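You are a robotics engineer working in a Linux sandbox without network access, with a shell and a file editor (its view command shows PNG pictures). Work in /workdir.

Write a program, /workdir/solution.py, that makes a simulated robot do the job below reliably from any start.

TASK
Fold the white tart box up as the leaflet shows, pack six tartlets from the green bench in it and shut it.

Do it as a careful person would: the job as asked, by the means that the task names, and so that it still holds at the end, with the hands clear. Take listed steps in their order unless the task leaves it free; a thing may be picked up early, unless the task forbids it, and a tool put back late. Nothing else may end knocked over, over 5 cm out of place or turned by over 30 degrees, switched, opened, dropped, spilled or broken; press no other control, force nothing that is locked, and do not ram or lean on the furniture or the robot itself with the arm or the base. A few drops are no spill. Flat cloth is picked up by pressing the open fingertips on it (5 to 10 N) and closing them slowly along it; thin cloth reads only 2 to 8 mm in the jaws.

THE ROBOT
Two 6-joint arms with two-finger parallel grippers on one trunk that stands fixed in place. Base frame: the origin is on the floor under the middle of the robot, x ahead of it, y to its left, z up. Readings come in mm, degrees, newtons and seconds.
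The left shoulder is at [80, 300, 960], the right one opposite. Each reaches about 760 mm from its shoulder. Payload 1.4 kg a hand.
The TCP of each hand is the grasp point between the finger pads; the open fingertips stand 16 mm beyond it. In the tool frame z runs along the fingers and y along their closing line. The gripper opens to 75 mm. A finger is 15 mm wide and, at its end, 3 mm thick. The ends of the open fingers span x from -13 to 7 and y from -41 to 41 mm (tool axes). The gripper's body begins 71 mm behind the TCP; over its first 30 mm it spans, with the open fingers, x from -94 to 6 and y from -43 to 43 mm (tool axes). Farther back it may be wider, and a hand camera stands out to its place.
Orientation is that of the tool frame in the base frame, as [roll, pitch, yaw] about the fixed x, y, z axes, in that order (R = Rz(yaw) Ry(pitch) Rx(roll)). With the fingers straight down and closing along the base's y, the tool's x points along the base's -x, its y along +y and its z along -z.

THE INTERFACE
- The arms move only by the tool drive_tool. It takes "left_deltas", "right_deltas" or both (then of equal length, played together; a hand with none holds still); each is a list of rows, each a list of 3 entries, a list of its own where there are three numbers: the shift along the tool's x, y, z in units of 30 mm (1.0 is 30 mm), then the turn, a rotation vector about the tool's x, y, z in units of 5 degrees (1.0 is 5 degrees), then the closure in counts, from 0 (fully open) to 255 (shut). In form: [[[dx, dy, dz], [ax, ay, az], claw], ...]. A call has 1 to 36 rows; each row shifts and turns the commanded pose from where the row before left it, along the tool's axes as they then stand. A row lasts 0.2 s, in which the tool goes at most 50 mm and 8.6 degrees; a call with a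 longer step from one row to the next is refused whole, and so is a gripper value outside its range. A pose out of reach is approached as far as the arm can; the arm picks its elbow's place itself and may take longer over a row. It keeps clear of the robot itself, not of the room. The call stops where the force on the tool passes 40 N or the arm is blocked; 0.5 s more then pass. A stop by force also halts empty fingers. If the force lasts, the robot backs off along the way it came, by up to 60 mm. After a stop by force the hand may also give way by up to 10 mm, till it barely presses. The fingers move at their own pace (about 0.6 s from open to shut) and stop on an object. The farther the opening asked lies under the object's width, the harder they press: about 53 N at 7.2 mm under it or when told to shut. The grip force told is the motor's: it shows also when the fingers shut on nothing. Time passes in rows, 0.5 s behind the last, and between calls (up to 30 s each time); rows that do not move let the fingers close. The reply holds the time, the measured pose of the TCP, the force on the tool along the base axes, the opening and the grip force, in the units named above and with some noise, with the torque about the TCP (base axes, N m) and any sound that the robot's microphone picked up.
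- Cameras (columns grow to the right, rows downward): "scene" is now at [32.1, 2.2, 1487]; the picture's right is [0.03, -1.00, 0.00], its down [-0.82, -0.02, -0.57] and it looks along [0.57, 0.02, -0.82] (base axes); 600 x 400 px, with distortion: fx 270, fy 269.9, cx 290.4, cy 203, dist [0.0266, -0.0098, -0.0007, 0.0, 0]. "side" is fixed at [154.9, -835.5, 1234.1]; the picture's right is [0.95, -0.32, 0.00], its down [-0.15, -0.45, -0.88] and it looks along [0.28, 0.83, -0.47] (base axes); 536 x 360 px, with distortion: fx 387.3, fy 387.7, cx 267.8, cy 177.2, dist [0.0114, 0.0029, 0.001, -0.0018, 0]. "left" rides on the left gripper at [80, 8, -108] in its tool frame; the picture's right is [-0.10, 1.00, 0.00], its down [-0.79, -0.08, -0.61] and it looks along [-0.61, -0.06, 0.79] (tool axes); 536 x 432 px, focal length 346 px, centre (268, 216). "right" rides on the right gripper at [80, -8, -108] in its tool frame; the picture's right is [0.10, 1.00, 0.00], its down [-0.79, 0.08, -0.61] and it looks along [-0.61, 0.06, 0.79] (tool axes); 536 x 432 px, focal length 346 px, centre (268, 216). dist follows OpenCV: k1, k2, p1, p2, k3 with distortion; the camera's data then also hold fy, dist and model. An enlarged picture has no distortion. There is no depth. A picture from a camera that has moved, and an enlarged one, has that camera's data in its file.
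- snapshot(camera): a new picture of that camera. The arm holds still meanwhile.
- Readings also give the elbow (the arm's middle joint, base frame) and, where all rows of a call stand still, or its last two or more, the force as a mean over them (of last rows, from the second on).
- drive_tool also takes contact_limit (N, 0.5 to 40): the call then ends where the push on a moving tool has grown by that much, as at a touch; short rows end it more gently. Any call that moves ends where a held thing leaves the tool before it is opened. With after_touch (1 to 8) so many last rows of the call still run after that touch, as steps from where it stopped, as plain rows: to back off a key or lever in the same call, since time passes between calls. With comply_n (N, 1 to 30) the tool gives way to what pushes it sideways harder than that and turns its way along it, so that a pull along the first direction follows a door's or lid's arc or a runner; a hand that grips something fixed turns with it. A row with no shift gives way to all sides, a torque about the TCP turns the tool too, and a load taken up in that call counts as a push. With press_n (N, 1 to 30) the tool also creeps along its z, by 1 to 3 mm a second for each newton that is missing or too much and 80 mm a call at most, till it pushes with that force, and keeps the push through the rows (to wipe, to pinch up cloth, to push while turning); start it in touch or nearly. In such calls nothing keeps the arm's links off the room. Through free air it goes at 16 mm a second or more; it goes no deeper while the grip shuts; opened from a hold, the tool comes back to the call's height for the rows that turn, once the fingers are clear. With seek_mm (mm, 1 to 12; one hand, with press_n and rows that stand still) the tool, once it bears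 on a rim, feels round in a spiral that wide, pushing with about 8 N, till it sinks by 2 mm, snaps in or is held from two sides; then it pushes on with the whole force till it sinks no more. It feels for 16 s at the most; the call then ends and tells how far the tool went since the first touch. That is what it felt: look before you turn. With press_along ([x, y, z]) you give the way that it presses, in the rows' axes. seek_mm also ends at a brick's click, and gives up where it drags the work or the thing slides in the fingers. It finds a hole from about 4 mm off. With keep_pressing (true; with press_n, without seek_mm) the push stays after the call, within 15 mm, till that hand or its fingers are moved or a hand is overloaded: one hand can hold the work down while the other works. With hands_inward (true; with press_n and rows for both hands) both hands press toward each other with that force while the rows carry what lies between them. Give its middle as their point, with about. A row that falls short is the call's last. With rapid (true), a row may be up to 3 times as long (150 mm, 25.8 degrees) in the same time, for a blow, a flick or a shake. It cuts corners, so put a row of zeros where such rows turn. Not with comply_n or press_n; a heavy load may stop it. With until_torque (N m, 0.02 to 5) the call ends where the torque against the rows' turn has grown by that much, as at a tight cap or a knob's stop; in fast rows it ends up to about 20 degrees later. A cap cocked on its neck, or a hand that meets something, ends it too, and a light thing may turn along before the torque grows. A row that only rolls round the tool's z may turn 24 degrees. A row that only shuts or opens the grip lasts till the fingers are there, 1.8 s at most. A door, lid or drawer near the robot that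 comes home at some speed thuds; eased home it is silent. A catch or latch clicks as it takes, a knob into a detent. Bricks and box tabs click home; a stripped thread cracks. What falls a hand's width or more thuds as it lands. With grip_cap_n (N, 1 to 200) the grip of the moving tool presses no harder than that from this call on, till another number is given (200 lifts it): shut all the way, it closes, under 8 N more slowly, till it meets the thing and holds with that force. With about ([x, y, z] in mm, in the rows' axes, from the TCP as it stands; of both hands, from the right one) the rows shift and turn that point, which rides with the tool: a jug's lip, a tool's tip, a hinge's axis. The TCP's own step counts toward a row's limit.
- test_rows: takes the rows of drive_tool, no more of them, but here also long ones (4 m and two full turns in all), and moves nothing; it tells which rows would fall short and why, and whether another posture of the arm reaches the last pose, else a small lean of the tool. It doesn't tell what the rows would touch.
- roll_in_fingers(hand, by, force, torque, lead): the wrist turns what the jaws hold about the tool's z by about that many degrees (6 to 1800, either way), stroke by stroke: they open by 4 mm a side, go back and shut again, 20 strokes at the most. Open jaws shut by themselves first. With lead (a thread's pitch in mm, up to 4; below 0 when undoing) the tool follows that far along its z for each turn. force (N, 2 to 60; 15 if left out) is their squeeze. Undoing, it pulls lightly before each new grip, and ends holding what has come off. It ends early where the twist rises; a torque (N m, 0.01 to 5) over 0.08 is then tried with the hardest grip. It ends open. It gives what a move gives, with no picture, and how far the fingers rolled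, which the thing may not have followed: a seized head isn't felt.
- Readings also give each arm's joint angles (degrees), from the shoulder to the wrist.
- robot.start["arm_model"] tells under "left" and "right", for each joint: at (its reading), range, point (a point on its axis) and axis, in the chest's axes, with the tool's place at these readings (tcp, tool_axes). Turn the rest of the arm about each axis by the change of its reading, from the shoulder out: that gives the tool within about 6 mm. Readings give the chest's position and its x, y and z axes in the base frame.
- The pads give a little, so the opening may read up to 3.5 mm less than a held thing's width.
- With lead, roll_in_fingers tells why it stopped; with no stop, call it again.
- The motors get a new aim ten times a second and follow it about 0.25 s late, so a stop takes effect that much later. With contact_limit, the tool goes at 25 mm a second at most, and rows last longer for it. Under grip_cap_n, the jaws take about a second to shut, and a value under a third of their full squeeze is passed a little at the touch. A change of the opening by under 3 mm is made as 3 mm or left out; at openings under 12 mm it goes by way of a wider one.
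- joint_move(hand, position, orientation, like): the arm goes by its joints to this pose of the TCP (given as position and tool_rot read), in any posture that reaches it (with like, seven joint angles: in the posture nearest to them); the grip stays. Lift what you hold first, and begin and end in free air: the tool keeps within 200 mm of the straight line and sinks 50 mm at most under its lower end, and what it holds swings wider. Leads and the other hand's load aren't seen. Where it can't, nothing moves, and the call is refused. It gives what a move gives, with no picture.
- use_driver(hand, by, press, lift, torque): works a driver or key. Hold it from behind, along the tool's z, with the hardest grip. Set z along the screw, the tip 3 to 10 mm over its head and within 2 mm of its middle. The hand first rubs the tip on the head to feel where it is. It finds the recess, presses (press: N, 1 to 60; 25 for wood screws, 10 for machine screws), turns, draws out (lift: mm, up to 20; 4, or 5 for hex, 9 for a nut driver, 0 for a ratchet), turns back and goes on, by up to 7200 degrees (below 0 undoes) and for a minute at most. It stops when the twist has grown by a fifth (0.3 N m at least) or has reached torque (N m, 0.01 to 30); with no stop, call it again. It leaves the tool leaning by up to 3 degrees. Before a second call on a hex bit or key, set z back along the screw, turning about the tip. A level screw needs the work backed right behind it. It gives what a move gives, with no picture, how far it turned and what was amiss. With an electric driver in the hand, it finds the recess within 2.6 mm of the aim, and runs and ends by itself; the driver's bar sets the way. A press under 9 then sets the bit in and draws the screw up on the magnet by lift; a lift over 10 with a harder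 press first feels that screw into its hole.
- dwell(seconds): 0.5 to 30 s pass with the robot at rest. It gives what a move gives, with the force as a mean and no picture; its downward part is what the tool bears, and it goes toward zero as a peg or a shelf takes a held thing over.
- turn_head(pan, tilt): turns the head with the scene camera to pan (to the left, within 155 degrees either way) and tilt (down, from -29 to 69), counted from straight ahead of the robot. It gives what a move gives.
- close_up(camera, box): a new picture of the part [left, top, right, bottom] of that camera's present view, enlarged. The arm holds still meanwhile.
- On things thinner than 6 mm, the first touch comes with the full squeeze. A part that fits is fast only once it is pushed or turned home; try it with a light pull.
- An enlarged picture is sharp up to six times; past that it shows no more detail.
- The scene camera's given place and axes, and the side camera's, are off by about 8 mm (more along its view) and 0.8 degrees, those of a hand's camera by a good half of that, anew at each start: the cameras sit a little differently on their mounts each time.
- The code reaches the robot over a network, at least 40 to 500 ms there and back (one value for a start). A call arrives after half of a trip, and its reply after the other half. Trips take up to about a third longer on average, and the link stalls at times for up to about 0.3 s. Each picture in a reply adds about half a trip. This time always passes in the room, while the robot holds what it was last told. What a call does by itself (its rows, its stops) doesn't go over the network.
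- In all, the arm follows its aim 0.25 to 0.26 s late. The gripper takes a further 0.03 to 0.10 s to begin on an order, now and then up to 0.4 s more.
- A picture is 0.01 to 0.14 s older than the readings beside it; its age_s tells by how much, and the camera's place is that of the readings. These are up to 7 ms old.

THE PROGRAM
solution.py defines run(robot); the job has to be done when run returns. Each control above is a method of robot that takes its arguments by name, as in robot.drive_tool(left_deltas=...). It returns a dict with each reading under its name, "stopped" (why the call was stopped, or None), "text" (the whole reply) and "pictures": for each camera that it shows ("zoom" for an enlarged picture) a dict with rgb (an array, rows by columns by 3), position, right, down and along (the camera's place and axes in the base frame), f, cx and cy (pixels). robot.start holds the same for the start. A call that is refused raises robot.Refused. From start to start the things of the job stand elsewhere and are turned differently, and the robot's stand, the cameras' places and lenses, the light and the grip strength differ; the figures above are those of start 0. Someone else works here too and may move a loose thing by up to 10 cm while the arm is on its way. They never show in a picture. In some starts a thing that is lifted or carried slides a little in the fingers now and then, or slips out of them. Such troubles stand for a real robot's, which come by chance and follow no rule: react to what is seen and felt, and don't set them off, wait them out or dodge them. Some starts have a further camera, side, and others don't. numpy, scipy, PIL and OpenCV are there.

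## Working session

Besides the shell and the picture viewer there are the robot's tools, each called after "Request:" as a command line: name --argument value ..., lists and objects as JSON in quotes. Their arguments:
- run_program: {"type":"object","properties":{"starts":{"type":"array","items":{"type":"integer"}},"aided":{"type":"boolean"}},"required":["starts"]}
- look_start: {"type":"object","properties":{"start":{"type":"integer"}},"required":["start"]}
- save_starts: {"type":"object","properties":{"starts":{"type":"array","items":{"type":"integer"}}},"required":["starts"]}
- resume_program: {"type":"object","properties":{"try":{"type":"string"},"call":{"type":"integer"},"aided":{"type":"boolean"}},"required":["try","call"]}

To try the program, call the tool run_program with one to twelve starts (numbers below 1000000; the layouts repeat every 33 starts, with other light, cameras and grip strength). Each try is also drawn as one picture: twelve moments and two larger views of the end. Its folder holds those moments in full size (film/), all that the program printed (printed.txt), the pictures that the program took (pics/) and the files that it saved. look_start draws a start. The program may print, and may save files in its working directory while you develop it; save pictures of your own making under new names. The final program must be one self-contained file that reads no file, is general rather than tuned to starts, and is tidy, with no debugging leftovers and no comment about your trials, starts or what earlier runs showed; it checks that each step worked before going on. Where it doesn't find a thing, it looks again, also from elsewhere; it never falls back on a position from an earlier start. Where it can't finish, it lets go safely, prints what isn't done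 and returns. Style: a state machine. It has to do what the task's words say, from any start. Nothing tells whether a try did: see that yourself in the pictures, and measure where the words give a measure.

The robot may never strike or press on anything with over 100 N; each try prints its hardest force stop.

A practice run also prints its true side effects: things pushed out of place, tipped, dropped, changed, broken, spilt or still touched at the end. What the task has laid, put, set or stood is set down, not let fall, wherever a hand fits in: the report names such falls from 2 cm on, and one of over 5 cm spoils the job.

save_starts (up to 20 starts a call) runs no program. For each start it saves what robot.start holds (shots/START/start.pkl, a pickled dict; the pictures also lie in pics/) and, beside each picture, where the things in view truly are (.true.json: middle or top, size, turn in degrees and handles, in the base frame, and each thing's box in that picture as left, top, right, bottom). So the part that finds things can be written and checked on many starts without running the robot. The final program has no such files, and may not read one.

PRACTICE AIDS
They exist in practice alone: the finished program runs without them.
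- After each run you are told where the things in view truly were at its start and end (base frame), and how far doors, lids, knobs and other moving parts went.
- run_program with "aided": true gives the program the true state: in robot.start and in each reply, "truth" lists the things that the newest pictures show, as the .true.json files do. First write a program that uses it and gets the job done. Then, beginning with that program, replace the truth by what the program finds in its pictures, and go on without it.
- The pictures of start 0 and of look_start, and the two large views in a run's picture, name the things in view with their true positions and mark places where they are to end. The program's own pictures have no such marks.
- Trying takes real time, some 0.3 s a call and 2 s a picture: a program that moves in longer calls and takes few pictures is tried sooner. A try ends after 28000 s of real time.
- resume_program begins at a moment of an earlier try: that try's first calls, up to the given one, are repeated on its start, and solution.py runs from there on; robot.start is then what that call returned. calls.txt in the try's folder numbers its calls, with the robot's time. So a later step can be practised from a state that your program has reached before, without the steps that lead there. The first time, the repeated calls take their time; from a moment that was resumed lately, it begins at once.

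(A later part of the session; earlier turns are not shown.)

```bash
cd /workdir; cat src/a_geom.py src/b_box.py src/c_eyes.py
```

```text
import re
from collections import namedtuple
from contextlib import suppress
from copy import copy
from functools import partial

import cv2
import numpy as np
from scipy.ndimage import maximum_filter1d, median_filter, minimum_filter1d
from scipy.optimize import least_squares
from scipy.spatial import cKDTree
from scipy.spatial.distance import cdist
from scipy.spatial.transform import Rotation

# ------------------------------------------------------------------ poses (mm, degrees)

UP = np.array([0., 0., 1.])


def unit(v):
    v = np.asarray(v, float)
    return v / np.sqrt(v @ v)


def cross(a, b):
    return np.array([a[1] * b[2] - a[2] * b[1], a[2] * b[0] - a[0] * b[2], a[0] * b[1] - a[1] * b[0]])


def cos(deg):
    return np.cos(np.radians(deg))


def sin(deg):
    return np.sin(np.radians(deg))


def bearing(v):
    return np.degrees(np.arctan2(v[1], v[0]))


def heading(deg):
    return np.array([cos(deg), sin(deg), 0.])


def wrap(deg):
    return (deg + 180) % 360 - 180


def from_rotvec(v):
    return cv2.Rodrigues(np.radians(np.array(v, float)))[0]


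def rotvec(R):
    return np.degrees(Rotation.from_matrix(R).as_rotvec())


def turn(axis, deg):
    return from_rotvec(unit(axis) * deg)


def frame(z, x):
    z = unit(z)
    x = unit(np.asarray(x, float) - z * (z @ np.asarray(x, float)))
    return np.array([x, cross(z, x), z]).T


def pose(point, R):
    T = np.eye(4)
    T[:3, :3] = R
    T[:3, 3] = point
    return T


def shift(x=0., y=0., z=0.):
    return pose([x, y, z], np.eye(3))


def spin(axis, deg):
    return pose([0, 0, 0], turn(axis, deg))


def invert(T):
    return pose(-T[:3, :3].T @ T[:3, 3], T[:3, :3].T)


def apply(T, points):
    return np.asarray(points, float) @ T[:3, :3].T + T[:3, 3]


def apart(A, B):
    """Distance and angle between two poses."""
    return np.linalg.norm(B[:3, 3] - A[:3, 3]), np.degrees(np.arccos(np.clip((np.sum(A[:3, :3] * B[:3, :3]) - 1) / 2, -1, 1)))


def alike(A, B, tolerance):
    distance, angle = apart(A, B)
    return max(distance, 2.7 * angle) < tolerance


def blend(A, B, t):
    return pose(A[:3, 3] + t * (B[:3, 3] - A[:3, 3]), A[:3, :3] @ from_rotvec(t * rotvec(A[:3, :3].T @ B[:3, :3])))


# ------------------------------------------------------------------ the arms as their motors read them

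SIGN = {'left': 1, 'right': -1}
LOWER = np.array([-148., -88, 25, -88, 2, -118])
UPPER = np.array([173., 118, 175, 88, 178, 118])
WRIST = np.array([-44., 0., -166.3])
UPPER_ARM, FOREARM, FOREARM_KINK, WRIST_LINK = 264., 252.2, 13.75, 74.
TIP = 16.


def arm_base(hand):
    return np.array([60., 300. * SIGN[hand], 960.])


def wrist_axes(sign, out, pitch, yaw):
    along = sin(pitch) * out + cos(pitch) * UP
    normal = sin(pitch) * UP - cos(pitch) * out
    return along, normal, turn(sign * normal, yaw - 90) @ frame(along, -normal)


def linkage(hand, q):
    """The tool's pose, and a point on each joint's axis with that axis."""
    sign = SIGN[hand]
    out = heading(-sign * q[0])
    side = cross(UP, out)
    along, normal, R = wrist_axes(sign, out, q[1] + q[2] + q[3], q[4])
    R = R @ turn(UP, -sign * q[5])
    base = arm_base(hand)
    shoulder = base + 20 * out
    elbow = shoulder + UPPER_ARM * (sin(q[1]) * out + cos(q[1]) * UP)
    slope = q[1] + q[2] - FOREARM_KINK
    wrist = elbow + FOREARM * (sin(slope) * out + cos(slope) * UP)
    centre = wrist + WRIST_LINK * along
    return (pose(centre - R @ WRIST, R), np.array([base, shoulder, elbow, wrist, centre, centre]),
            np.array([-sign * UP, side, side, side, sign * normal, -sign * R[:, 2]]))


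def forward(hand, q):
    return linkage(hand, q)[0]


def inverse(hand, T):
    """Joint angles for a pose; out of reach, the elbow's angle comes out negative."""
    sign, R = SIGN[hand], T[:3, :3]
    centre = apply(T, WRIST) - arm_base(hand)
    azimuth = bearing(centre)
    out = heading(azimuth)
    pitch = bearing([R[2, 2], R[:, 2] @ out]) % 360
    yaw = 90 + sign * np.degrees(np.arcsin(np.clip(R[:, 2] @ cross(UP, out), -1, 1)))
    along, _, unrolled = wrist_axes(sign, out, pitch, yaw)
    roll = -sign * bearing(unrolled.T @ R[:, 0])
    span = centre - 20 * out - WRIST_LINK * along
    length, slope = np.linalg.norm(span), bearing([span[2], span @ out])
    if length > UPPER_ARM + FOREARM:
        return np.array([-sign * azimuth, slope, UPPER_ARM + FOREARM - length, 0, yaw, roll])
    bend = np.degrees(np.arccos(max((length ** 2 - UPPER_ARM ** 2 - FOREARM ** 2) / (2 * UPPER_ARM * FOREARM), -1)))
    lift = slope - bearing([UPPER_ARM + FOREARM * cos(bend), FOREARM * sin(bend)])
    return np.array([-sign * azimuth, lift, bend + FOREARM_KINK, pitch - lift - bend - FOREARM_KINK, yaw, roll])


def read_pose(reading, hand):
    return pose(reading[hand + '_position'], Rotation.from_euler('xyz', reading[hand + '_tool_rot'], degrees=True).as_matrix())


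# ------------------------------------------------------------------ the box

BENCH = 750.
CARD = 2.75


def mirrored(half):
    return half + [(-x, y) for x, y in half[::-1]]


def one_side(tag, s):
    def flip(points):
        return [(s * x, y) for x, y in points]
    return {
        tag + ' side': ('floor', (s * 103.5, 0), (s, 0), flip([(103.5, -76.2), (152.1, -76.2), (152.1, 76), (103.5, 76)])),
        tag + ' front ear': (tag + ' side', (s * 103.5, -76.2), (0, -1),
                             flip([(106.5, -76.2), (106.5, -134.7), (140.3, -134.7), (150.2, -114.6), (150.2, -76.2)])),
        tag + ' back ear': (tag + ' side', (s * 103.5, 76), (0, 1),
                            flip([(106.5, 76), (150.2, 76), (150.2, 111.8), (140.2, 131.9), (106.5, 131.9)])),
        tag + ' wing': ('lid', (s * 100, 200), (s, 0),
                        flip([(100, 134), (104.2, 135), (111.6, 137.5), (122.7, 149), (131.7, 162.8), (139.7, 178.7),
                              (139.7, 252.3), (100, 268)])),
    }


# The flat blank: x toward the robot, y toward the lid, the origin under the middle of the floor.
# name: (the panel it hangs on, a point of the crease, the way from the crease into the panel, outline)
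PANELS = {
    'floor': (None, (0, 0), (1, 0), mirrored([(103.5, -79), (103.5, 79)])),
    'front wall': ('floor', (0, -79), (0, -1), mirrored([(105, -128.6), (105, -79)])),
    'wall top': ('front wall', (0, -128.6), (0, -1), mirrored([(101, -134.6), (101, -128.6)])),
    'inner wall': ('wall top', (0, -134.6), (0, -1),
                   mirrored([(39.5, -180.7), (41.5, -183.7), (72, -183.7), (73.5, -180.7), (97.9, -180.7), (101, -134.6)])),
    'back wall': ('floor', (0, 79), (0, 1), mirrored([(103.5, 79), (103.5, 128.6)])),
    'lid': ('back wall', (0, 128.6), (0, 1), mirrored([(100, 128.6), (100, 275.9)])),
    'flap': ('lid', (0, 275.9), (0, 1), mirrored([(93.8, 275.9), (82.6, 315)])),
    **one_side('near', 1), **one_side('far', -1),
}

# A crease's frame on the flat blank: x points into the panel, y along the crease, z off the inner face.
CREASES = {name: pose([*point, CARD / 2], frame(UP, [*way, 0])) for name, (_, point, way, _) in PANELS.items()}
OUTLINES = {name: np.array([(x, y, CARD / 2) for x, y in panel[3]]) for name, panel in PANELS.items()}
WIDTHS = {name: apply(invert(CREASES[name]), OUTLINES[name])[:, 0].max() for name in PANELS}


def hanging_on(name):
    """A panel and all that moves with it."""
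    return [name] + [other for child, panel in PANELS.items() if panel[0] == name for other in hanging_on(child)]


def scatter(name, spacing=14):
    """Points all over a panel of the flat blank."""
    outline = OUTLINES[name]
    rim = [np.linspace(a, b, int(np.linalg.norm(b - a) / spacing) + 1, endpoint=False)
           for a, b in zip(outline, np.roll(outline, -1, 0))]
    (x0, y0, _), (x1, y1, _) = outline.min(0), outline.max(0)
    inside = [(x, y, CARD / 2) for x in np.arange(x0, x1, spacing) for y in np.arange(y0, y1, spacing)
              if cv2.pointPolygonTest(outline[:, :2].astype(np.float32), (x, y), True) > spacing / 2]
    return np.vstack(rim + inside)


SCATTER = {name: scatter(name) for name in PANELS}


class Box:
    """Where the blank lies and how far each of its creases is folded."""

    def __init__(self, place, angles=None):
        self.place = place
        self.angles = {**dict.fromkeys(PANELS, 0.), **(angles or {})}
        self.motions = {'floor': place}

    def bent(self, angles):
        return Box(self.place, {**self.angles, **angles})

    def moved(self, place):
        return Box(place, self.angles)

    def crease(self, name):
        return self.panel(PANELS[name][0]) @ CREASES[name]

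    def panel(self, name):
        """The motion that takes a panel from the flat blank to where it is."""
        if name not in self.motions:
            self.motions[name] = self.crease(name) @ spin([0, -1, 0], self.angles[name]) @ invert(CREASES[name])
        return self.motions[name]

    def points(self, spared=()):
        return np.vstack([apply(self.panel(name), SCATTER[name]) for name in PANELS if name not in spared])


def lying(x, y, yaw):
    return pose([x, y, BENCH], turn(UP, yaw))


def levelled(place):
    return lying(*place[:2, 3], bearing(place[:, 0]))


def sprung(angle):
    """Where a crease comes to rest that was folded this far."""
    return max(0.6 * (angle - 14), 0)


# ------------------------------------------------------------------ seeing the box

NAMES = list(PANELS)
CARRIES = np.array([[other in hanging_on(name) for other in NAMES] for name in NAMES])
CHART_CORNER = np.array([-170, -200])
RIM_SPACING = 8.


def draw_chart():
    """The flat blank at a millimetre a cell; each cell holds the number of its panel, or -1."""
    chart = np.full((530, 340), -1, np.int16)
    for index, name in enumerate(NAMES):
        cv2.fillPoly(chart, [np.round((OUTLINES[name][:, :2] - CHART_CORNER) * 8).astype(np.int32)], index, shift=3)
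    return chart


CHART = draw_chart()


def panel_at(points):
    cells = np.clip(points[..., :2] - CHART_CORNER + .5, 0, np.array(CHART.shape[::-1]) - 1).astype(int)
    return CHART[cells[..., 1], cells[..., 0]]


def rim_marks():
    """Points round each panel: the panel, the point, the way along the rim, the way out, and the panel across a crease."""
    marks = []
    for index, name in enumerate(NAMES):
        outline = OUTLINES[name]
        for a, b in zip(outline, np.roll(outline, -1, 0)):
            length, along = np.linalg.norm(b - a), unit(b - a)
            out = cross(along, UP) * np.sign(cv2.contourArea(outline[:, :2].astype(np.float32), True))
            count = round((length - 4) / RIM_SPACING)
            for t in np.arange(count) + .5:
                point = a + along * (2 + t * (length - 4) / count)
                other = panel_at(point + 2 * out)
                joined = other >= 0 and (PANELS[name][0] == NAMES[other] or PANELS[NAMES[other]][0] == name)
                marks.append((index, point, along, out, other if joined else -1))
    return [np.array(column) for column in zip(*marks)]


RIM_PANEL, RIM_POINT, RIM_ALONG, RIM_OUT, RIM_JOINED = rim_marks()


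def camera_pose(picture):
    return pose(picture['position'], frame(picture['along'], picture['right']))


def sample(image, uv):
    uv = np.asarray(uv, np.float32)
    flat = uv.reshape(-1, uv.shape[-2], 2)
    return cv2.remap(image, flat, None, cv2.INTER_LINEAR).reshape(uv.shape[:-1] + image.shape[2:])


def nudged(T, step):
    """A pose shifted and turned about its own origin, both along the base's axes."""
    return pose(T[:3, 3] + step[:3], from_rotvec(step[3:6]) @ T[:3, :3])


def offset(A, B):
    """The step that nudges A onto B."""
    return np.r_[B[:3, 3] - A[:3, 3], rotvec(B[:3, :3] @ A[:3, :3].T)]


def crowding(uv, way, spacing, darkening):
    """How many rims lie on the same edge of the picture as each rim point."""
    i, j = cKDTree(uv).query_pairs(np.percentile(spacing, 90) + 1, output_type='ndarray').T
    step, facing = uv[j] - uv[i], (way[i] * way[j]).sum(1)
    beside, ahead = (step * way[i]).sum(1), (step[:, 0] * way[i, 1] - step[:, 1] * way[i, 0]) / spacing[i, 0]
    share = np.clip(2 - np.abs(beside) / 2.5, 0, 1) * np.clip(1 - np.abs(ahead), 0, 1)
    share *= (np.abs(facing) > .9) & (facing * darkening[i] * darkening[j] >= 0)
    return 1 + np.bincount(np.r_[i, j], np.r_[share, share], len(uv))


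class Lens:
    """Where a camera stands and how it maps points to pixels."""

    def __init__(self, picture, camera):
        self.camera, self.f, self.centre = camera, picture['f'], np.array([picture['cx'], picture['cy']])
        self.size = np.array(picture['rgb'].shape[1::-1])

    def project(self, points):
        local = (points - self.camera[:3, 3]) @ self.camera[:3, :3]
        return self.centre + self.f * local[..., :2] / np.maximum(local[..., 2:], 1)


class View(Lens):
    """A picture without distortion."""

    def __init__(self, picture, camera):
        super().__init__(picture, camera)
        colour = cv2.GaussianBlur(picture['rgb'].astype(np.float32), (0, 0), .9) + 8
        light = colour.min(2)
        self.colour = np.log(colour)
        self.slope = np.dstack(np.gradient(light)[::-1]) / cv2.blur(cv2.dilate(light, np.ones((11, 11))), (5, 5))[..., None]
        self.open = np.zeros(light.shape, np.float32)
        self.open[4:-4, 4:-4] = 1

    def plan(self, xs, ys, height):
        """How green, how red and how light a level grid of points is, and whether each is in sight."""
        uv = self.project(np.stack(np.meshgrid(xs, ys, height, indexing='ij'), -1)[:, :, 0])
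        red, green, blue = sample(self.colour, uv).transpose(2, 0, 1)
        return green - (red + blue) / 2, red - green, green, sample(self.open, uv) > .5

    def hide(self, balls):
        for *middle, radius in balls:
            depth = (middle - self.camera[:3, 3]) @ self.camera[:3, 2]
            if depth > radius:
                cv2.circle(self.open, self.project(np.array(middle)).astype(int).tolist(), int(self.f * (radius + 7) / depth), 0, -1)

    def rims(self, box):
        """The points of the box's rims that this camera sees, and how each of them should look."""
        motions = np.array([box.panel(name) for name in NAMES])
        turns, places, eye = motions[:, :3, :3], motions[:, :3, 3], self.camera[:3, 3]
        points, along, out = (np.einsum('nij,nj->ni', turns[RIM_PANEL], v) for v in (RIM_POINT, RIM_ALONG, RIM_OUT))
        points, normal = points + places[RIM_PANEL], turns[RIM_PANEL, :, 2]
        back = eye - points
        back /= np.linalg.norm(back, axis=1)[:, None]
        across = np.cross(along, back)
        length = np.linalg.norm(across, axis=1)
        across *= (np.sign((across * out).sum(1) + 1e-9) / length)[:, None]
        face = normal * np.sign((normal * back).sum(1))[:, None] * CARD / 2
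        eyes = np.einsum('pji,pj->pi', turns, eye - places)

        def pierced(targets):
            """How far before the targets their lines of sight pass through each panel; -inf where they miss it."""
            rays = (targets - eye) @ turns
            part = (CARD / 2 - eyes[:, 2:]) / (rays[..., 2] + 1e-9)
            hit = panel_at(eyes[:, None] + rays * part[..., None]) == np.arange(len(NAMES))[:, None]
            hit[RIM_PANEL, np.arange(len(targets))] = False
            return np.where(hit, (1 - part) * np.linalg.norm(targets - eye, axis=1), -np.inf).max(0)

        beside = pierced(points + 4 * across)
        cut, backed = RIM_JOINED < 0, beside > -np.inf
        folded = (normal * turns[RIM_JOINED, :, 2]).sum(1) < cos(30)
        seen = (pierced(points + face - across) < 2.5) & (cut | folded) & ((beside < 4) | ~cut)
        edge_on = (out * back).sum(1) > .4
        kinds = [(seen & ~backed, 1, 1, 1.), (seen & backed & cut & edge_on, 1, 1, .8), (seen & backed & cut & edge_on, -1, -1, .8),
                 (seen & backed & cut & ~edge_on, 1, 0, .6), (seen & backed & ~cut, 1, 0, .25)]
        index = np.concatenate([np.flatnonzero(kind[0]) for kind in kinds])
        side, darkening, weight = np.repeat([kind[1:] for kind in kinds], [kind[0].sum() for kind in kinds], axis=0).T
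        points = points[index] + face[index] * side[:, None]
        uv = self.project(points)
        way = self.project(points + RIM_SPACING * along[index]) - uv
        spacing = np.linalg.norm(way, axis=1)[:, None]
        way = np.c_[way[:, 1], -way[:, 0]] / spacing
        way *= np.sign(((self.project(points + across[index]) - uv) * way).sum(1))[:, None]
        weight = weight * length[index] / crowding(uv, way, spacing, darkening)
        return dict(panel=RIM_PANEL[index], points=points, uv=uv, way=way, darkening=darkening, weight=weight)

    def contrast(self, rims, steps):
        """How well, from 0 to 1, the picture shows each rim point so many pixels farther out."""
        spots = rims['uv'][:, None] + rims['way'][:, None] * np.asarray(steps)[:, None]
        fall = -(sample(self.slope, spots) * rims['way'][:, None]).sum(2)
        sign = rims['darkening'][:, None]
        fall = np.maximum(np.where(sign == 0, np.abs(fall), sign * fall), 0)
        return fall / (fall + np.where(sign == 0, .022, .04)) * sample(self.open, spots)

    def agreement(self, box, slack=2):
        """How much of the box the picture bears out, and how much of it should show."""
        rims = self.rims(box)
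        weight = rims['weight'] * sample(self.open, rims['uv'])
        return weight @ (self.contrast(rims, np.arange(-slack, slack + 1)).max(1) - .35), weight.sum()

    def shifted(self, box, reach):
        """The best agreement that a shift of the box over the bench gives, and the box so shifted."""
        rims = {key: value[::2] for key, value in self.rims(box).items()}
        angle, wide = np.degrees(np.arctan2(rims['way'][:, 1], rims['way'][:, 0])), np.ones((5, 5), np.uint8)
        steps = np.arange(-reach, reach + 1, min(4, 3.5 * np.linalg.norm(box.place[:3, 3] - self.camera[:3, 3]) / self.f + .8))
        moves = np.stack(np.meshgrid(steps, steps, 0.), -1).reshape(-1, 3)
        total = np.zeros(len(moves))
        for sector in range(0, 360, 30):
            chosen = (np.abs(wrap(angle - sector)) <= 15) & (rims['darkening'] > 0)
            if chosen.any():
                fall = cv2.dilate(np.maximum(self.slope @ -heading(sector)[:2].astype(np.float32), 0), wide)
                votes = (fall / (fall + .04) - .35) * self.open
                total += sample(votes, self.project(rims['points'][chosen] + moves[:, None])) @ rims['weight'][chosen]
        return total.max(), box.moved(shift(*moves[total.argmax()]) @ box.place)

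    def fit(self, box, expected, spread, ranges=(8, 6, 4, 3, 2, 2)):
        """Draws the box onto the picture's edges. spread: how far the six of its place and each angle may be from the expected."""
        for reach in ranges:
            rims = self.rims(box)
            steps = np.arange(-reach - 1, reach + 1.1, .5)
            contrast = self.contrast(rims, steps)
            peaks = (contrast[:, 1:-1] >= contrast[:, :-2]) & (contrast[:, 1:-1] > contrast[:, 2:])
            at = (peaks * contrast[:, 1:-1] * (1 - .3 * (steps[1:-1] / (reach + 1)) ** 2)).argmax(1)
            before, peak, after = (contrast[np.arange(len(at)), at + i] for i in range(3))
            miss = steps[at + 1] + np.clip((before - after) / np.minimum(before - 2 * peak + after, -1e-6), -1, 1) / 4
            trust = rims['weight'] * np.clip(peak - .3, 0, .5) * peaks.any(1) * (contrast[:, 1:-1].max(1) > 0)
            points = rims['points']
            ways = [np.tile(axis, (len(points), 1)) for axis in np.eye(3)]
            ways += [np.radians(np.cross(axis, points - box.place[:3, 3])) for axis in np.eye(3)]
            for index, name in enumerate(NAMES[1:], 1):
                crease = box.crease(name)
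                ways.append(np.radians(np.cross(points - crease[:3, 3], crease[:3, 1])) * CARRIES[index, rims['panel'], None])
            slopes = ((self.project(points + np.array(ways)) - rims['uv']) * rims['way']).sum(2).T
            astray = np.r_[offset(box.place, expected.place), [expected.angles[name] - box.angles[name] for name in NAMES[1:]]]
            step = np.zeros(len(spread))
            for softness in reach, reach / 2, reach / 3, reach / 3:
                weights = trust / (1 + ((miss - slopes @ step) / softness) ** 2) / (reach / 2) ** 2
                doubt = np.linalg.inv(slopes.T * weights @ slopes + np.diag(spread ** -2.))
                step = doubt @ (slopes.T * weights @ miss + astray / spread ** 2)
            box = Box(nudged(box.place, step), {name: box.angles[name] + more for name, more in zip(NAMES[1:], step[6:])})
        return box, doubt
```

```bash
cd /workdir; cat src/d_rig.py
```

```text
# ------------------------------------------------------------------ moving the arms

OPEN = 75.
STIFFNESS = np.radians([80, 80, 80, 10, 10, 10])
FRICTION = {'left': [.35, .3, .45, 1.25, 1.15, .85], 'right': [.46, .3, .45, 1.35, .98, 1.02]}
LOAD_FRICTION = np.array([0, 3.4, 2.4, 0, 0, 0]) / 1000
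SAG = np.array([0, -.09, -.3, .03, -.05, 0])
COMMAND_RANGE = (LOWER + [.4, .4, -5, .4, .4, .4], UPPER - .4)
# The robot's deck reaches this far (x, y, z); right of NEIGHBOURS (y, z) other things stand on the bench.
DECK = np.array([162., 430., 895.])
NEIGHBOURS = (-610., 870.)
WRIST_BALLS = [(68, 76, 35), (76, 27, 37), (0, 0, 54)]
FOREARM_BALLS = [(70, -45, 32), (85, 0, 28), (120, -45, 40), (170, -50, 60)]
FINGER_BALLS = 10
CELL = 4.
PLAN_X, PLAN_Y = np.arange(120, 900, CELL), np.arange(-800, 560, CELL)
FENCE_LEAN = .5


class Setback(Exception):
    """A step did not go as planned."""


def hand_hull(width):
    """Corner points of the hand behind its fingertips; the last eight are the camera's."""
    finger = [(6, 26, -55), (6, 26, -71), (-97, 26, -71), (-97, 8, -58), (-56, 12, -40), (-56, 0, -40)]
    points = [(x, side * (width / 2 + y), z) for side in (1, -1) for x, y, z in finger]
    points += [(x, y, z) for x in (-94, 6) for y in (-43, 43) for z in (-71, -101)]
    points += [(-44 + 31 * cos(a), 31 * sin(a), z) for a in range(0, 360, 45) for z in (-135, -200)]
    points += [(80 + x, y, -108 + z) for x in (-18, 18) for y in (-24, 24) for z in (-18, 18)]
    return np.array(points, float)


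def hand_balls(width):
    """Balls (x, y, z, radius) that cover the hand, those of the fingers first."""
    finger = [(-2, 2, 8, 9), (-6, 3, -10, 13), (-14, 3, -30, 19), (-30, 3, -48, 22), (-59, 0, -73, 33)]
    body = [(-25, 0, -86, 38), (-67, 0, -88, 43), (-42, 0, -130, 31), (-42, 0, -169, 28), (35, 0, -122, 14), (85, 0, -114, 24)]
    return np.array([(x, side * (width / 2 + y), z, r) for side in (1, -1) for x, y, z, r in finger] + body, float)


def joint_room(q):
    return min((q - LOWER).min(), (UPPER - q).min())


def gap_between(a, b):
    return (cdist(a[:, :3], b[:, :3]) - a[:, 3, None] - b[:, 3]).min()


def best(candidates, score, what):
    """The candidate with the highest score; a score of None rules one out."""
    scored = [(value, i) for i, candidate in enumerate(candidates) if (value := score(candidate)) is not None]
    if not scored:
        raise Setback(f'no pose of the hand will do for {what}')
    return candidates[max(scored)[1]]


def fingertips(point, x, z=(0, 0, -1)):
    """The tool's pose with the middle of its fingertips at this point."""
    return pose(point, frame(z, x)) @ shift(z=-TIP)


def row(A, B, width):
    step = invert(A) @ B
    return [(step[:3, 3] / 30).tolist(), (rotvec(step[:3, :3]) / 5).tolist(), float(np.clip(255 * (1 - width / OPEN), 0, 255))]


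class Arm:
    """One arm: where its tool truly is, and the commands that make up for its soft, rubbing joints."""

    def __init__(self, hand, reading):
        self.hand = hand
        self.offsets = np.zeros(6)
        self.mount = np.eye(4)
        self.fence = np.full(len(PLAN_Y), PLAN_X[-1])
        self.way_down, self.adrift = None, True
        self.width = reading[hand + '_grip_width']
        self.read(reading)
        self.anchor(read_pose(reading, hand))

    def read(self, reading):
        self.joints = inverse(self.hand, read_pose(reading, self.hand))
        self.opening = reading[self.hand + '_grip_width']
        self.force = np.array(reading[self.hand + '_ft_force'])

    def anchor(self, command):
        """Starts afresh from a commanded pose that is known."""
        self.command = command
        self.goal = self.joints.copy()
        self.way = np.clip((inverse(self.hand, command) - self.joints - SAG) / self.band(self.joints), -1, 1)
        self.push, self.trim = np.zeros(3), np.zeros((2, 6))

    def place(self, q):
        return self.mount @ forward(self.hand, q + self.offsets)

    def solve(self, T):
        return inverse(self.hand, invert(self.mount) @ T) - self.offsets

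    @property
    def pose(self):
        return self.place(self.joints)

    @property
    def aim(self):
        return self.place(self.goal)

    def band(self, q):
        """How far each joint trails its command."""
        T, points, axes = linkage(self.hand, q)
        lever = apply(T, [-30, 0, -110]) - points
        return FRICTION[self.hand] + LOAD_FRICTION * np.abs(lever[:, 1] * axes[:, 0] - lever[:, 0] * axes[:, 1])

    def lead(self, T, push):
        """The command under which the tool moves on to T and pushes with this force at its fingertips."""
        q = self.solve(T)
        self.way = np.clip(self.way + (q - self.goal) / .15, -1, 1)
        self.goal, self.push = q, push
        ahead = (self.band(q) + np.where(self.way > 0, *self.trim)) * self.way
        return forward(self.hand, np.clip(q + SAG + ahead + self.give(q) @ push, *COMMAND_RANGE))

    def give(self, q):
        """How far each joint gives per newton on the fingertips."""
        tool, points, axes = linkage(self.hand, q)
        return np.cross(axes, apply(tool, [0, 0, TIP]) - points) / 1000 / STIFFNESS[:, None]

    def lag(self):
        """The further push that would bring the tool to its aim."""
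        return np.linalg.lstsq(self.give(self.goal), self.goal - self.joints, rcond=None)[0]

    def cover(self, q, width):
        """Balls that cover the arm at these joint angles, as the motors reckon it."""
        T, (_, shoulder, elbow, wrist, centre, _), axes = linkage(self.hand, q)
        hand = hand_balls(width)
        hand[:, :3] = apply(T, hand[:, :3])
        links = [[*(wrist + a * unit(end - wrist) + b * cross(unit(end - wrist), axes[3])), radius]
                 for end, balls in ((centre, WRIST_BALLS), (elbow, FOREARM_BALLS)) for a, b, radius in balls]
        return np.vstack([hand, links, np.c_[np.linspace(elbow, shoulder, 4), np.full(4, 50.)]])

    def balls(self, T, width):
        """Balls that cover the arm where it truly is."""
        balls = self.cover(self.solve(T) + self.offsets, width)
        return np.c_[apply(self.mount, balls[:, :3]), balls[:, 3]]

    def sweep(self, path, width):
        path = [item if isinstance(item, tuple) else (item, width) for item in path]
        return np.vstack([self.cover(self.solve(T), opening) for T, opening in path])

    def room(self, T, width, rival=None, things=None):
        """A rough margin (degrees, or some mm) of a pose to the joints' limits, the robot, the room, the other arm and things."""
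        q = self.solve(T)
        room = joint_room(q)
        if room < 0:
            return room
        corners, (tool, (_, shoulder, elbow, *_), _) = hand_hull(width), linkage(self.hand, q)
        (x, y, z), read = apply(T, corners).T, apply(tool, corners)
        robot = min((np.abs(read) - DECK).max(1).min(), np.hypot(x, y).min() - 90,
                    cdist(read, [shoulder, (shoulder + elbow) / 2, elbow]).min() - 65)
        fence = np.interp(y, PLAN_Y, self.fence) + FENCE_LEAN * (z - BENCH) - x
        aside = np.maximum(y - NEIGHBOURS[0], z - NEIGHBOURS[1])
        room = min(room, robot / 2 + 3, (z.min() - BENCH - CARD) / 2 + 2, fence.min() / 4, aside.min() / 4)
        if rival is not None and room >= 0:
            room = min(room, gap_between(self.cover(q, width), rival) / 3)
        if things is not None and len(things) and room >= 0:
            room = min(room, gap_between(self.balls(T, width), things) / 3)
        return room

    def leeway(self, path, width, rival=None, things=None):
        """The least room along a path of poses, or of (pose, opening) pairs."""
        least = np.inf
        for item in path:
            least = min(least, self.room(*(item if isinstance(item, tuple) else (item, width)), rival, things))
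            if least < 0:
                break
        return least


class Rig:
    """The robot's two arms."""

    def __init__(self, robot):
        self.robot = robot
        self.reading = robot.start
        self.clicks = 0
        self.left, self.right = Arm('left', robot.start), Arm('right', robot.start)

    def partner(self, arm):
        return self.left if arm is self.right else self.right

    def other(self, arm):
        """Balls that cover the other arm."""
        other = self.partner(arm)
        return other.cover(other.goal, other.width)

    def take(self, reading):
        self.reading = reading
        self.clicks += sum(line.count('click') for line in reading['text'].splitlines() if line.startswith('heard'))
        self.left.read(reading)
        self.right.read(reading)

    def send(self, arm, commands, yielding=False, **options):
        """Drives through (commanded pose, opening) pairs. With yielding, card that leaves the fingers is no reason to stop."""
        while commands:
            steps = [(arm.command, 0)]
            for T, width in commands:
                start = steps[-1][0]
                distance, angle = apart(start, T)
                count = int(max(distance / 48, angle / 8.3)) + 1
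                steps += [(blend(start, T, (i + 1) / count), width) for i in range(count)]
            rows = [row(A, B, width) for (A, _), (B, width) in zip(steps, steps[1:37])]
            self.take(self.robot.drive_tool(**{arm.hand + '_deltas': rows}, **options))
            arm.command, commands, stopped = steps[len(rows)][0], steps[len(rows) + 1:], self.reading['stopped']
            if stopped and yielding and 'held thing left' in stopped:
                other = self.partner(arm)
                holding = [(other.command, other.width)]
                for each in arm, other:
                    each.command, each.adrift = read_pose(self.reading, each.hand), True
                self.send(other, holding, yielding=True)
                commands = steps[int(re.search(r'\d+', stopped)[0]):]
            elif stopped or 'out of reach' in self.reading['text']:
                for each in self.left, self.right:
                    each.anchor(read_pose(self.reading, each.hand))
                    each.adrift = True
                raise Setback(stopped or 'a row fell short')

    def bearable(self, arm, points):
        """The share of their push that (pose, opening, push) points can have before the command would lie in the robot itself."""
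        for share in 1, .9, .8, .7, .6, .5:
            twin = copy(arm)
            steps = [(arm.command, 0)] + [(twin.lead(T, 1.1 * share * push), width) for T, width, push in points[:36]]
            rows = [row(A, B, width) for (A, _), (B, width) in zip(steps, steps[1:])]
            if 'fall short' not in self.robot.test_rows(**{arm.hand + '_deltas': rows})['text']:
                return share
        return .4

    def move(self, arm, path, width=None, push=None, step=25, twist=6, rest=1, **options):
        """Takes the tool along true poses; an item of the path may also be (pose, opening) or (pose, opening, push)."""
        if width is not None:
            arm.width = width
        last = (arm.aim, arm.width, arm.push)
        points = []
        for item in path if isinstance(path, list) else [path]:
            T, opening, force = (*item, None)[:3] if isinstance(item, tuple) else (item, None, None)
            opening = last[1] if opening is None else opening
            force = np.array(force if force is not None else last[2] if push is None else push, float)
            distance, angle = apart(last[0], T)
            count = int(max(distance / step, angle / twist, np.linalg.norm(force - last[2]) / 3) - 1e-6) + 1
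            points += [(blend(last[0], T, t), last[1] + t * (opening - last[1]), last[2] + t * (force - last[2]))
                       for t in np.arange(1, count + 1) / count]
            last = (T, opening, force)
        if min(joint_room(arm.solve(T)) for T, _, _ in points) < .5:
            raise Setback('a pose is out of reach')
        share = self.bearable(arm, points) if np.linalg.norm(last[2]) > 5 else 1
        log(*['  share', arm.hand, share] * (share < 1))
        commands = [(arm.lead(T, share * force), opening) for T, opening, force in points]
        arm.width = last[1]
        self.send(arm, commands + commands[-1:] * rest, **options)

    def track(self, arm, path, most, **options):
        """Follows a path under a load, item by item, pushing as hard as the lag shows to be needed, up to most."""
        for item in path:
            push = arm.push + .8 * arm.lag()
            self.move(arm, [item], push=push * min(1, most / max(np.linalg.norm(push), 1e-6)), **options)

    def jump(self, arm, T):
        """Goes by the joints to a pose in free air, which also makes the commanded pose known again."""
        q = arm.solve(T)
        command = forward(arm.hand, q)
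        self.take(self.robot.joint_move(
            hand=arm.hand, position=command[:3, 3].tolist(), like=np.insert(q, 2, 0).tolist(),
            orientation=Rotation.from_matrix(command[:3, :3]).as_euler('xyz', degrees=True).tolist()))
        arm.anchor(command)
        arm.adrift = False

    def settle(self, arm, tries=2):
        """Works off what is left of the joints' lag in free air, and trims their lead for the moves that follow."""
        for _ in range(tries):
            error, band = arm.goal - arm.joints, arm.band(arm.goal)
            self.note(arm, error, band)
            if np.abs(error / [1, 1, 1, 2, 2, 3]).max() < .12:
                return
            lacking = np.where(np.abs(arm.way) > .9, error * np.sign(arm.way), 0)
            arm.trim += np.where([arm.way > 0, arm.way < 0], lacking, np.minimum(lacking, 0))
            arm.trim = np.clip(arm.trim, -.8 * band, .8 * band)
            arm.way = np.where((lacking <= 0) & (np.abs(error) > .08), np.sign(error), arm.way)
            T = arm.lead(arm.aim, arm.push)
            self.send(arm, [(blend(arm.command, T, .5), arm.width), (T, arm.width), (T, arm.width)])

    def route(self, arm, corners):
        """Poses on the way through these, going evenly by the joints."""
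        poses = []
        for A, B in zip(corners, corners[1:]):
            distance, angle = apart(A, B)
            count = int(max(distance / 32, angle / 6.5)) + 1
            poses += [arm.place(q) for q in np.linspace(arm.solve(A), arm.solve(B), count + 1)[1:]]
        return poses

    def detours(self, arm, start, goal):
        """Corners of ways from start to goal: straight, over the top, then ever more roundabout."""
        for here, there in (0, 0), (40, 0), (0, 40), (40, 40), (90, 40), (40, 90), (90, 90), (150, 150):
            yield [shift(z=here) @ start] * (here > 0) + [shift(z=there) @ goal] * (there > 0) + [goal]
        dice = np.random.default_rng(0)
        for spread in np.linspace(.3, 1.5, 300):
            first, last = (shift(*dice.normal(0, 25 * spread, 2), dice.uniform(0, 90)) @ T @ shift(z=-dice.uniform(0, 50))
                           for T in (start, goal))
            middle = (arm.solve(start) + arm.solve(goal)) / 2 + dice.normal([0, -12, 0, 0, 0, 0], spread * np.array([20, 12, 15, 25, 25, 25]))
            yield [first, arm.place(np.clip(middle, LOWER + 5, UPPER - 5)), last, goal]

    def travel(self, arm, T, width, things):
        """Goes through free air to T, clear of the other arm and of things (balls)."""
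        other, start, widest = self.other(arm), arm.aim, max(width, arm.width)
        ends = [(E, arm.room(E, widest, other), gap_between(arm.balls(E, widest), things)) for E in (start, T)]

        def clear(P):
            slack = [(room + apart(P, E)[0] / 20 - 1, gap + apart(P, E)[0] / 8 - 4) for E, room, gap in ends]
            room, gap = np.min(slack + [(4, 10)], axis=0)
            return (joint_room(arm.solve(P)) > .6 and arm.room(P, widest, other) >= room
                    and gap_between(arm.balls(P, widest), things) >= gap)

        for corners in self.detours(arm, start, T):
            if all(clear(C) for C in corners):
                poses = self.route(arm, [start] + corners)
                if all(clear(P) for P in poses):
                    arm.trim[:] = 0
                    return self.move(arm, poses, width=width, push=(0, 0, 0), step=45, twist=8, rest=0, grip_cap_n=200)
        raise Setback('there is no clear way for the hand')
```

```bash
cd /workdir; cat src/e_sight.py
```

```text
# ------------------------------------------------------------------ finding things

FILLING_HEIGHT = 15.
TARTLET = np.array([(r * cos(a), r * sin(a), z) for r, z in ((19.2, 0), (23.7, 16)) for a in range(0, 360, 6)])
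HEAD_VIEWS = [(-5, 58), (6, 54), (-16, 61)]
FLAT = np.r_[60, 60, 60, 8, 8, 8, np.full(len(NAMES) - 1, .01)]
# How far, in mm and degrees, the robot may be from its drawings: the scene camera, and an arm's joints, foot and camera.
SCENE_SPREAD = np.array([6, 6, 9, .6, .6, .6])
ARM_SPREAD = np.array([1, 1, 1, 2.5, 2.5, 2.5, 5, 5, 5, .5, .5, .5, 4, 4, 4, .5, .5, .5])
TRUNK_SAG = np.array([0, 0, 0, 0, -.8, 0])


def small_move(step):
    return nudged(np.eye(4), step)


def mounting(hand, step):
    return nudged(shift(*arm_base(hand)), step + TRUNK_SAG) @ shift(*-arm_base(hand))


def in_hand_view(uv):
    """Which pixels of a hand's camera the shut fingers leave free."""
    u, v = uv[..., 0], uv[..., 1]
    return (u > 0) & (u < 536) & (v > 0) & (v < 335) & (np.abs(u - 268) > np.minimum((v - 148) * .74, 130))


def green_level(greenness, seen):
    """The greenness that parts the bench from all else."""
    return np.percentile(greenness[seen], 93) - .11


def blank_in(view):
    """The flat blank, roughly, from its outline against the bench."""
    greenness, _, light, seen = view.plan(PLAN_X, PLAN_Y, BENCH)
    green = greenness > green_level(greenness, seen)
    white = ~green & (light > np.median(light[green & seen]) - .1)
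    image = np.pad(np.where(white, 1, -1) * seen, 60).astype(np.float32)
    found = []
    for yaw in range(0, 360, 3):
        inside = np.zeros((181, 181), np.uint8)
        for outline in OUTLINES.values():
            cv2.fillPoly(inside, [np.round((outline @ turn(UP, yaw).T)[:, 1::-1] / CELL + 90).astype(np.int32)], 1)
        band = cv2.dilate(inside, np.ones((9, 9))) - inside
        template = (inside / inside.sum() - band / band.sum()).astype(np.float32)
        _, score, _, (j, i) = cv2.minMaxLoc(cv2.matchTemplate(image, template, cv2.TM_CCORR))
        found.append((score, PLAN_X[0] + (i + 30) * CELL, PLAN_Y[0] + (j + 30) * CELL, yaw))
    return Box(lying(*max(found)[1:]))


def tartlet_fit(view, foot, sink=.01):
    """Draws a tartlet onto the outline of its crust. Gives the middle of its foot, whose height may be off by sink."""
    crust, start = view.colour[..., 0] - view.colour[..., 2], foot
    ways, spread = np.array([heading(a)[:2] for a in range(0, 360, 10)]), np.array([20, 20, sink])
    for reach in np.array([8, 5, 3, 2]) * view.f / np.linalg.norm(foot - view.camera[:3, 3]):
        points = foot + TARTLET[(view.project(foot + TARTLET) @ ways.T).argmax(0)]
        uv, steps = view.project(points), np.arange(-reach - 2, reach + 2.1, .5)
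        spots = uv[:, None] + ways[:, None] * steps[:, None]
        profile = sample(crust, spots)
        fall = np.maximum(profile[:, :-6] - profile[:, 6:], 0) * (profile[:, 6:] < np.percentile(profile, 25) + .35)
        fall *= sample(view.open, spots)[:, 3:-3] * (fall > .6 * fall.max(1)[:, None])
        miss = fall @ steps[3:-3] / (fall.sum(1) + 1e-6)
        slopes = ((view.project(points + np.eye(3)[:, None]) - uv) * ways).sum(2).T
        step = np.zeros(3)
        for softness in reach, reach / 2, reach / 3:
            weights = np.clip(fall.max(1) - .1, 0, .3) / (1 + ((miss - slopes @ step) / softness) ** 2)
            step = np.linalg.solve(slopes.T * weights @ slopes + np.diag(spread ** -2.), slopes.T * weights @ miss + (start - foot) / spread ** 2)
        foot = foot + step
    return foot


def tartlets_in(view, xs, ys, ground=BENCH):
    """The middles (x, y) of the tartlets over a grid, found by their red fruit."""
    cell = xs[1] - xs[0]
    _, redness, _, seen = view.plan(xs, ys, ground + FILLING_HEIGHT)
    red = (seen & (redness > np.percentile(redness[seen], 20) + .57)).astype(np.float32)
    i, j = np.indices((2 * round(34 / cell) + 1,) * 2) - round(34 / cell)
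    inner, outer = np.hypot(i, j) * cell < 19, (np.hypot(i, j) * cell > 28) & (np.hypot(i, j) * cell < 34)
    score = cv2.filter2D(red, -1, inner / inner.sum() - outer / outer.sum(), borderType=cv2.BORDER_CONSTANT)
    spots = []
    while score.max() > .25:
        i, j = np.unravel_index(score.argmax(), score.shape)
        spots.append(tartlet_fit(view, np.array([xs[i], ys[j], ground]))[:2])
        cv2.circle(score, (int(j), int(i)), round(34 / cell), 0, -1)
    return spots


def tartlet_balls(spots, ground=BENCH):
    ring = [(0, 0, 9, 11)] + [(14.5 * cos(a), 14.5 * sin(a), 9, 11) for a in range(0, 360, 45)]
    return np.array([np.add([*spot, ground, 0], ball) for spot in spots for ball in ring]).reshape(-1, 4)


class Sight(Rig):
    """Keeps track of the box (self.box), the tartlets and the bench."""

    def __init__(self, robot):
        super().__init__(robot)
        self.eyes = {hand: invert(read_pose(robot.start, hand)) @ camera_pose(robot.start['pictures'][hand]) for hand in SIGN}
        self.eye_errors = dict.fromkeys(('scene', *SIGN), np.eye(4))
        self.box = self.before = self.head = None
        self.unsure, self.tartlets, self.awkward, self.head_turns = (), [], [], 0

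    def things(self):
        card = np.vstack([box.points() for box in (self.box, self.before) if box] + [[0, 0, BENCH]])
        return np.vstack([np.c_[card, np.full(len(card), 2.)], tartlet_balls(self.tartlets)])

    def reach(self, arm, T, width):
        self.travel(arm, T, width, self.things())
        if arm.adrift:
            with suppress(self.robot.Refused):
                self.jump(arm, T)

    def park(self, arm):
        """Takes a hand out of the scene camera's way."""
        T = pose([245, 485 * SIGN[arm.hand], 955], frame(-UP, [-1, -.5 * SIGN[arm.hand], 0]))
        if apart(arm.aim, T)[0] > 30:
            self.reach(arm, T, arm.width)

    def enlarge(self, points, margin):
        """A close-up by the scene camera of these points and what is round them."""
        uv = self.head.project(np.vstack([points + [x, y, 0] for x in (-margin, margin) for y in (-margin, margin)]))
        box = np.r_[np.maximum(uv.min(0), 0), np.minimum(uv.max(0), self.head.size)]
        picture = self.robot.close_up(camera='scene', box=box.tolist())['pictures']['zoom']
        view = View(picture, camera_pose(picture) @ self.eye_errors['scene'])
        for arm in self.left, self.right:
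            view.hide(arm.balls(arm.pose, arm.opening))
        return view

    def overview(self):
        return self.enlarge(np.array([[x, y, BENCH] for x in (240, 780) for y in (-650, 400)]), 20)

    def flat_fit(self, view, box, reach, turns):
        """The flat blank as a camera sees it, how doubtful that is, and how well it agrees."""
        _, box = max((view.shifted(box.moved(box.place @ spin(UP, yaw)), reach) for yaw in turns), key=lambda found: found[0])
        box, doubt = view.fit(box, box, FLAT, (12, 8, 6, 4, 3, 2, 2))
        agreed, shown = view.agreement(box)
        return box, doubt[:6, :6], agreed / (shown + 10)

    def aim_head(self):
        """Turns the head to the next of its views of the bench."""
        pan, tilt = HEAD_VIEWS[self.head_turns % len(HEAD_VIEWS)]
        self.head_turns += 1
        self.take(self.robot.turn_head(pan=pan, tilt=tilt))
        picture = self.robot.snapshot(camera='scene')['pictures']['scene']
        self.head = Lens(picture, camera_pose(picture))

    def find_blank(self):
        rough = blank_in(self.overview())
        view = self.enlarge(rough.points(), 35)
        box, doubt, agreement = self.flat_fit(view, rough, 24, (-3, 0, 3))
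        log('blank', rough.place[:2, 3], bearing(rough.place[:, 0]), offset(rough.place, box.place), agreement * 100)
        if agreement < .3:
            raise Setback('the flat box is not to be seen')
        self.box = Box(levelled(box.place))
        self.sightings = [('scene', view.camera @ invert(self.eye_errors['scene']), view.camera, box.place, doubt)]
        self.adjust()
        self.chart_bench()

    def adjust(self):
        """Finds the blank's place and the errors of the cameras and the arms that best explain all sightings of the blank."""
        start, spread = self.box.place, np.r_[100, 100, 30, SCENE_SPREAD, ARM_SPREAD, ARM_SPREAD]

        def unpack(x):
            return nudged(start, np.r_[x[:2], 0, 0, 0, x[2]]), small_move(x[3:9]), {'left': x[9:27], 'right': x[27:]}

        def misses(x):
            place, scene, arms = unpack(x)
            rows = []
            for (name, read, assumed, seen, _), scale in zip(self.sightings, scales):
                camera = read @ scene if name == 'scene' else (
                    mounting(name, arms[name][6:12]) @ forward(name, read + arms[name][:6]) @ self.eyes[name] @ small_move(arms[name][12:]))
                miss = scale @ offset(seen, assumed @ invert(camera) @ place)
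                rows.append(miss / (1 + miss @ miss / 40) ** .4)
            return np.concatenate(rows + [x / spread])

        play = np.diag([.8, .8, .8, .15, .15, .15]) ** 2
        scales = [np.linalg.inv(np.linalg.cholesky(doubt + play / (25 if name == 'scene' else 1))) for name, *_, doubt in self.sightings]
        result = least_squares(misses, np.zeros(len(spread)), x_scale=spread, ftol=1e-4)
        place, self.eye_errors['scene'], arms = unpack(result.x)
        self.box = Box(place)
        for arm in self.left, self.right:
            errors = arms[arm.hand]
            arm.offsets, arm.mount, self.eye_errors[arm.hand] = errors[:6], mounting(arm.hand, errors[6:12]), small_move(errors[12:])
        self.result = result

    def chart_bench(self):
        """Maps the green bench: its free top, its near edge, and the fence that the leaflet and the wall make behind it."""
        view = self.overview()
        greenness, _, _, seen = view.plan(PLAN_X, PLAN_Y, BENCH)
        green = cv2.medianBlur((seen & (greenness > green_level(greenness, seen))).astype(np.uint8), 3)
        top = green.copy()
        for outline in OUTLINES.values():
            cells = np.round((apply(self.box.place, outline)[:, 1::-1] - [PLAN_Y[0], PLAN_X[0]]) / CELL).astype(np.int32)
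            cv2.polylines(cv2.fillPoly(top, [cells], 1), [cells], True, 1, 3)
        spots = tartlets_in(view, np.arange(180, 800, 2.), np.arange(-400, 500, 2.))
        for x, y in spots:
            cv2.circle(top, [round((y - PLAN_Y[0]) / CELL), round((x - PLAN_X[0]) / CELL)], round(42 / CELL), 1, -1)
        _, parts = cv2.connectedComponents(cv2.morphologyEx(top, cv2.MORPH_CLOSE, np.ones((3, 3))))
        top = parts == parts[tuple(np.round((self.box.place[:2, 3] - [PLAN_X[0], PLAN_Y[0]]) / CELL).astype(int))]
        columns = top.sum(0) * CELL > 150
        self.edge = np.median(PLAN_X[top.argmax(0)][columns]) + 8
        self.bench = top & (PLAN_X > self.edge)[:, None]
        backs = np.where(columns & (PLAN_Y > -600), PLAN_X[len(PLAN_X) - 1 - top[::-1].argmax(0)], PLAN_X[-1])
        self.left.fence = self.right.fence = minimum_filter1d(median_filter(backs, 15), 9)
        self.find_tartlets()

    def on_bench(self, spot, margin):
        i, j = np.round((spot - [PLAN_X[0], PLAN_Y[0]]) / CELL).astype(int)
        cells = round(margin / CELL)
        return min(i, j) >= cells and self.bench[i - cells:i + cells + 1, j - cells:j + cells + 1].all()

    def find_tartlets(self):
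        xs, ys = np.arange(self.edge - 20, 800, 1.5), np.arange(-350, PLAN_Y[self.bench.any(0)].max(), 1.5)
        view = self.enlarge(np.array([[x, y, BENCH] for x in xs[[0, -1]] for y in ys[[0, -1]]]), 10)
        self.tartlets = [spot for spot in tartlets_in(view, xs, ys, BENCH + 1) if self.on_bench(spot, 0)]

    def hand_view(self, arm):
        """A picture by a hand's camera, and the joints' readings that go with it."""
        picture = self.robot.snapshot(camera=arm.hand)['pictures'][arm.hand]
        q = inverse(arm.hand, camera_pose(picture) @ invert(self.eyes[arm.hand]))
        return View(picture, arm.place(q) @ self.eyes[arm.hand] @ self.eye_errors[arm.hand]), q

    def viewpoints(self, arm, count):
        """Poses, as unlike each other as may be, from which a hand's camera sees much of the flat blank."""
        dice, eye, other = np.random.default_rng(self.head_turns), self.eyes[arm.hand], self.other(arm)
        lens, rim = Lens(self.robot.start['pictures'][arm.hand], eye), apply(self.box.place, RIM_POINT[RIM_JOINED < 0][::4])
        found = []
        for _ in range(6000):
            R = from_rotvec([*dice.normal(0, 30, 2), 0]) @ frame(-UP, heading(dice.uniform(0, 360)))
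            target = apply(self.box.place, [dice.uniform(-60, 60), dice.uniform(-120, 220), 0])
            T = pose(target - R @ (eye[:3, 3] + dice.uniform(240, 420) * unit([-.45, 0, .89])), R)
            if T[2, 3] > BENCH + 70 and (R @ eye[:3, 2])[2] < -.6 and in_hand_view(lens.project(apply(invert(T), rim))).mean() > .5:
                if arm.room(T, 0, other) > 8 and arm.solve(T)[1] > -25 and arm.solve(T)[2] < 145:
                    found.append(arm.solve(T))
        chosen = found[:1]
        while len(chosen) < min(count, len(found)):
            chosen.append(found[cdist(found, chosen, w=[2, 2, 1, 1, 1, .4], metric='euclidean').min(1).argmax()])
        return [arm.place(q) for q in sorted(chosen, key=lambda q: q[5])]

    def calibrate(self):
        """Lets each hand look at the blank from many sides, to learn where the hand truly is."""
        for arm in self.right, self.left:
            good = 0
            for T in self.viewpoints(arm, 11):
                try:
                    self.reach(arm, T, 0)
                except Setback:
                    continue
                self.take(self.robot.dwell(seconds=.6))
                view, q = self.hand_view(arm)
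                view.open *= in_hand_view(np.stack(np.meshgrid(*map(np.arange, view.size)), -1))
                box, doubt, agreement = self.flat_fit(view, self.box, 20 if good > 2 else 56, (-2, 0, 2) if good > 2 else range(-6, 7, 2))
                if agreement > .3:
                    good += 1
                    self.sightings.append((arm.hand, q, view.camera, box.place, doubt))
                    if good < 5:
                        self.adjust()
            self.park(arm)
            if good < 6:
                raise Setback(f'the {arm.hand} camera did not see the box often enough')
        self.adjust()
        box, _, agreement = self.flat_fit(self.enlarge(self.box.points(), 35), self.box, 24, (0,))
        if agreement < .3 or apart(self.box.place, box.place)[0] > 4:
            raise Setback('the box was moved while the hands looked at it')
        self.chart_bench()

    def expect(self, box, *unsure):
        """Notes what the box should be like after the coming move, and which of its angles are then to be measured."""
        self.before, self.box, self.unsure = self.before or self.box, box, tuple(dict.fromkeys(self.unsure + unsure))

    def match(self, view, guess, reach, turns, lifted):
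        spread = np.r_[15, 15, (10, 5, 5) if lifted else (.7, .15, .15), 4, [12 if name in self.unsure else 2 for name in NAMES[1:]]]
        _, box = max((view.shifted(guess.moved(guess.place @ spin(UP, yaw)), reach) for yaw in turns), key=lambda found: found[0])
        for ranges in (8, 6, 4), (5, 4, 3, 2, 2):
            for name in self.unsure:
                ends = [state.angles[name] for state in (self.before, self.box)]
                trials = [box.bent({name: angle}) for angle in np.arange(max(min(ends) - 15, -12), max(ends) + 22, 2.5)]
                box = max(trials, key=lambda trial: view.agreement(trial)[0] - abs(trial.angles[name] - guess.angles[name]) / 60)
            settled = guess.bent({name: box.angles[name] for name in self.unsure})
            box, _ = view.fit(box, settled.moved(guess.place if lifted else levelled(box.place)), spread, ranges)
        return (*view.agreement(box), box if lifted else box.moved(levelled(box.place)))

    def look(self, lifted=False):
        """Finds the box and its angles anew: first near where it should be, then farther off."""
        def search(guesses, reach, turns):
            view = self.enlarge(np.vstack([box.points() for box in guesses]), reach + 10)
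            agreed, shown, box = max((self.match(view, guess, reach, turns, lifted) for guess in guesses), key=lambda found: found[0])
            self.report(view, box, agreed, shown, lifted)
            return agreed / (shown + 10), box

        states = [box for box in (self.box, self.before) if box]
        found = [search(states, 28, (-4, 0, 4))]
        for reach, turns in (132, range(-40, 41, 4)), (280, range(-70, 71, 5)):
            if max(agreement for agreement, _ in found) < .24:
                place = search(states, reach, turns)[1].place
                found.append(search([state.moved(place) for state in states], 28, (-4, 0, 4)))
        agreement, box = max(found, key=lambda item: item[0])
        if agreement < .19:
            raise Setback('the box cannot be made out')
        self.box, self.before, self.unsure = box, None, ()

    def confirm(self):
        """Makes sure, with a hand about to touch it, that the box still is where it was seen."""
        view = self.enlarge(self.box.points(), 38)
        agreed, shown, box = self.match(view, self.box, 28, (0,), False)
        self.report(view, box, agreed, shown, 'confirm')
        distance, angle = apart(self.box.place, box.place)
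        if shown > 40 and (agreed < .15 * shown or distance > 7 or angle > 4):
            raise Setback('the box is not where it was')
```

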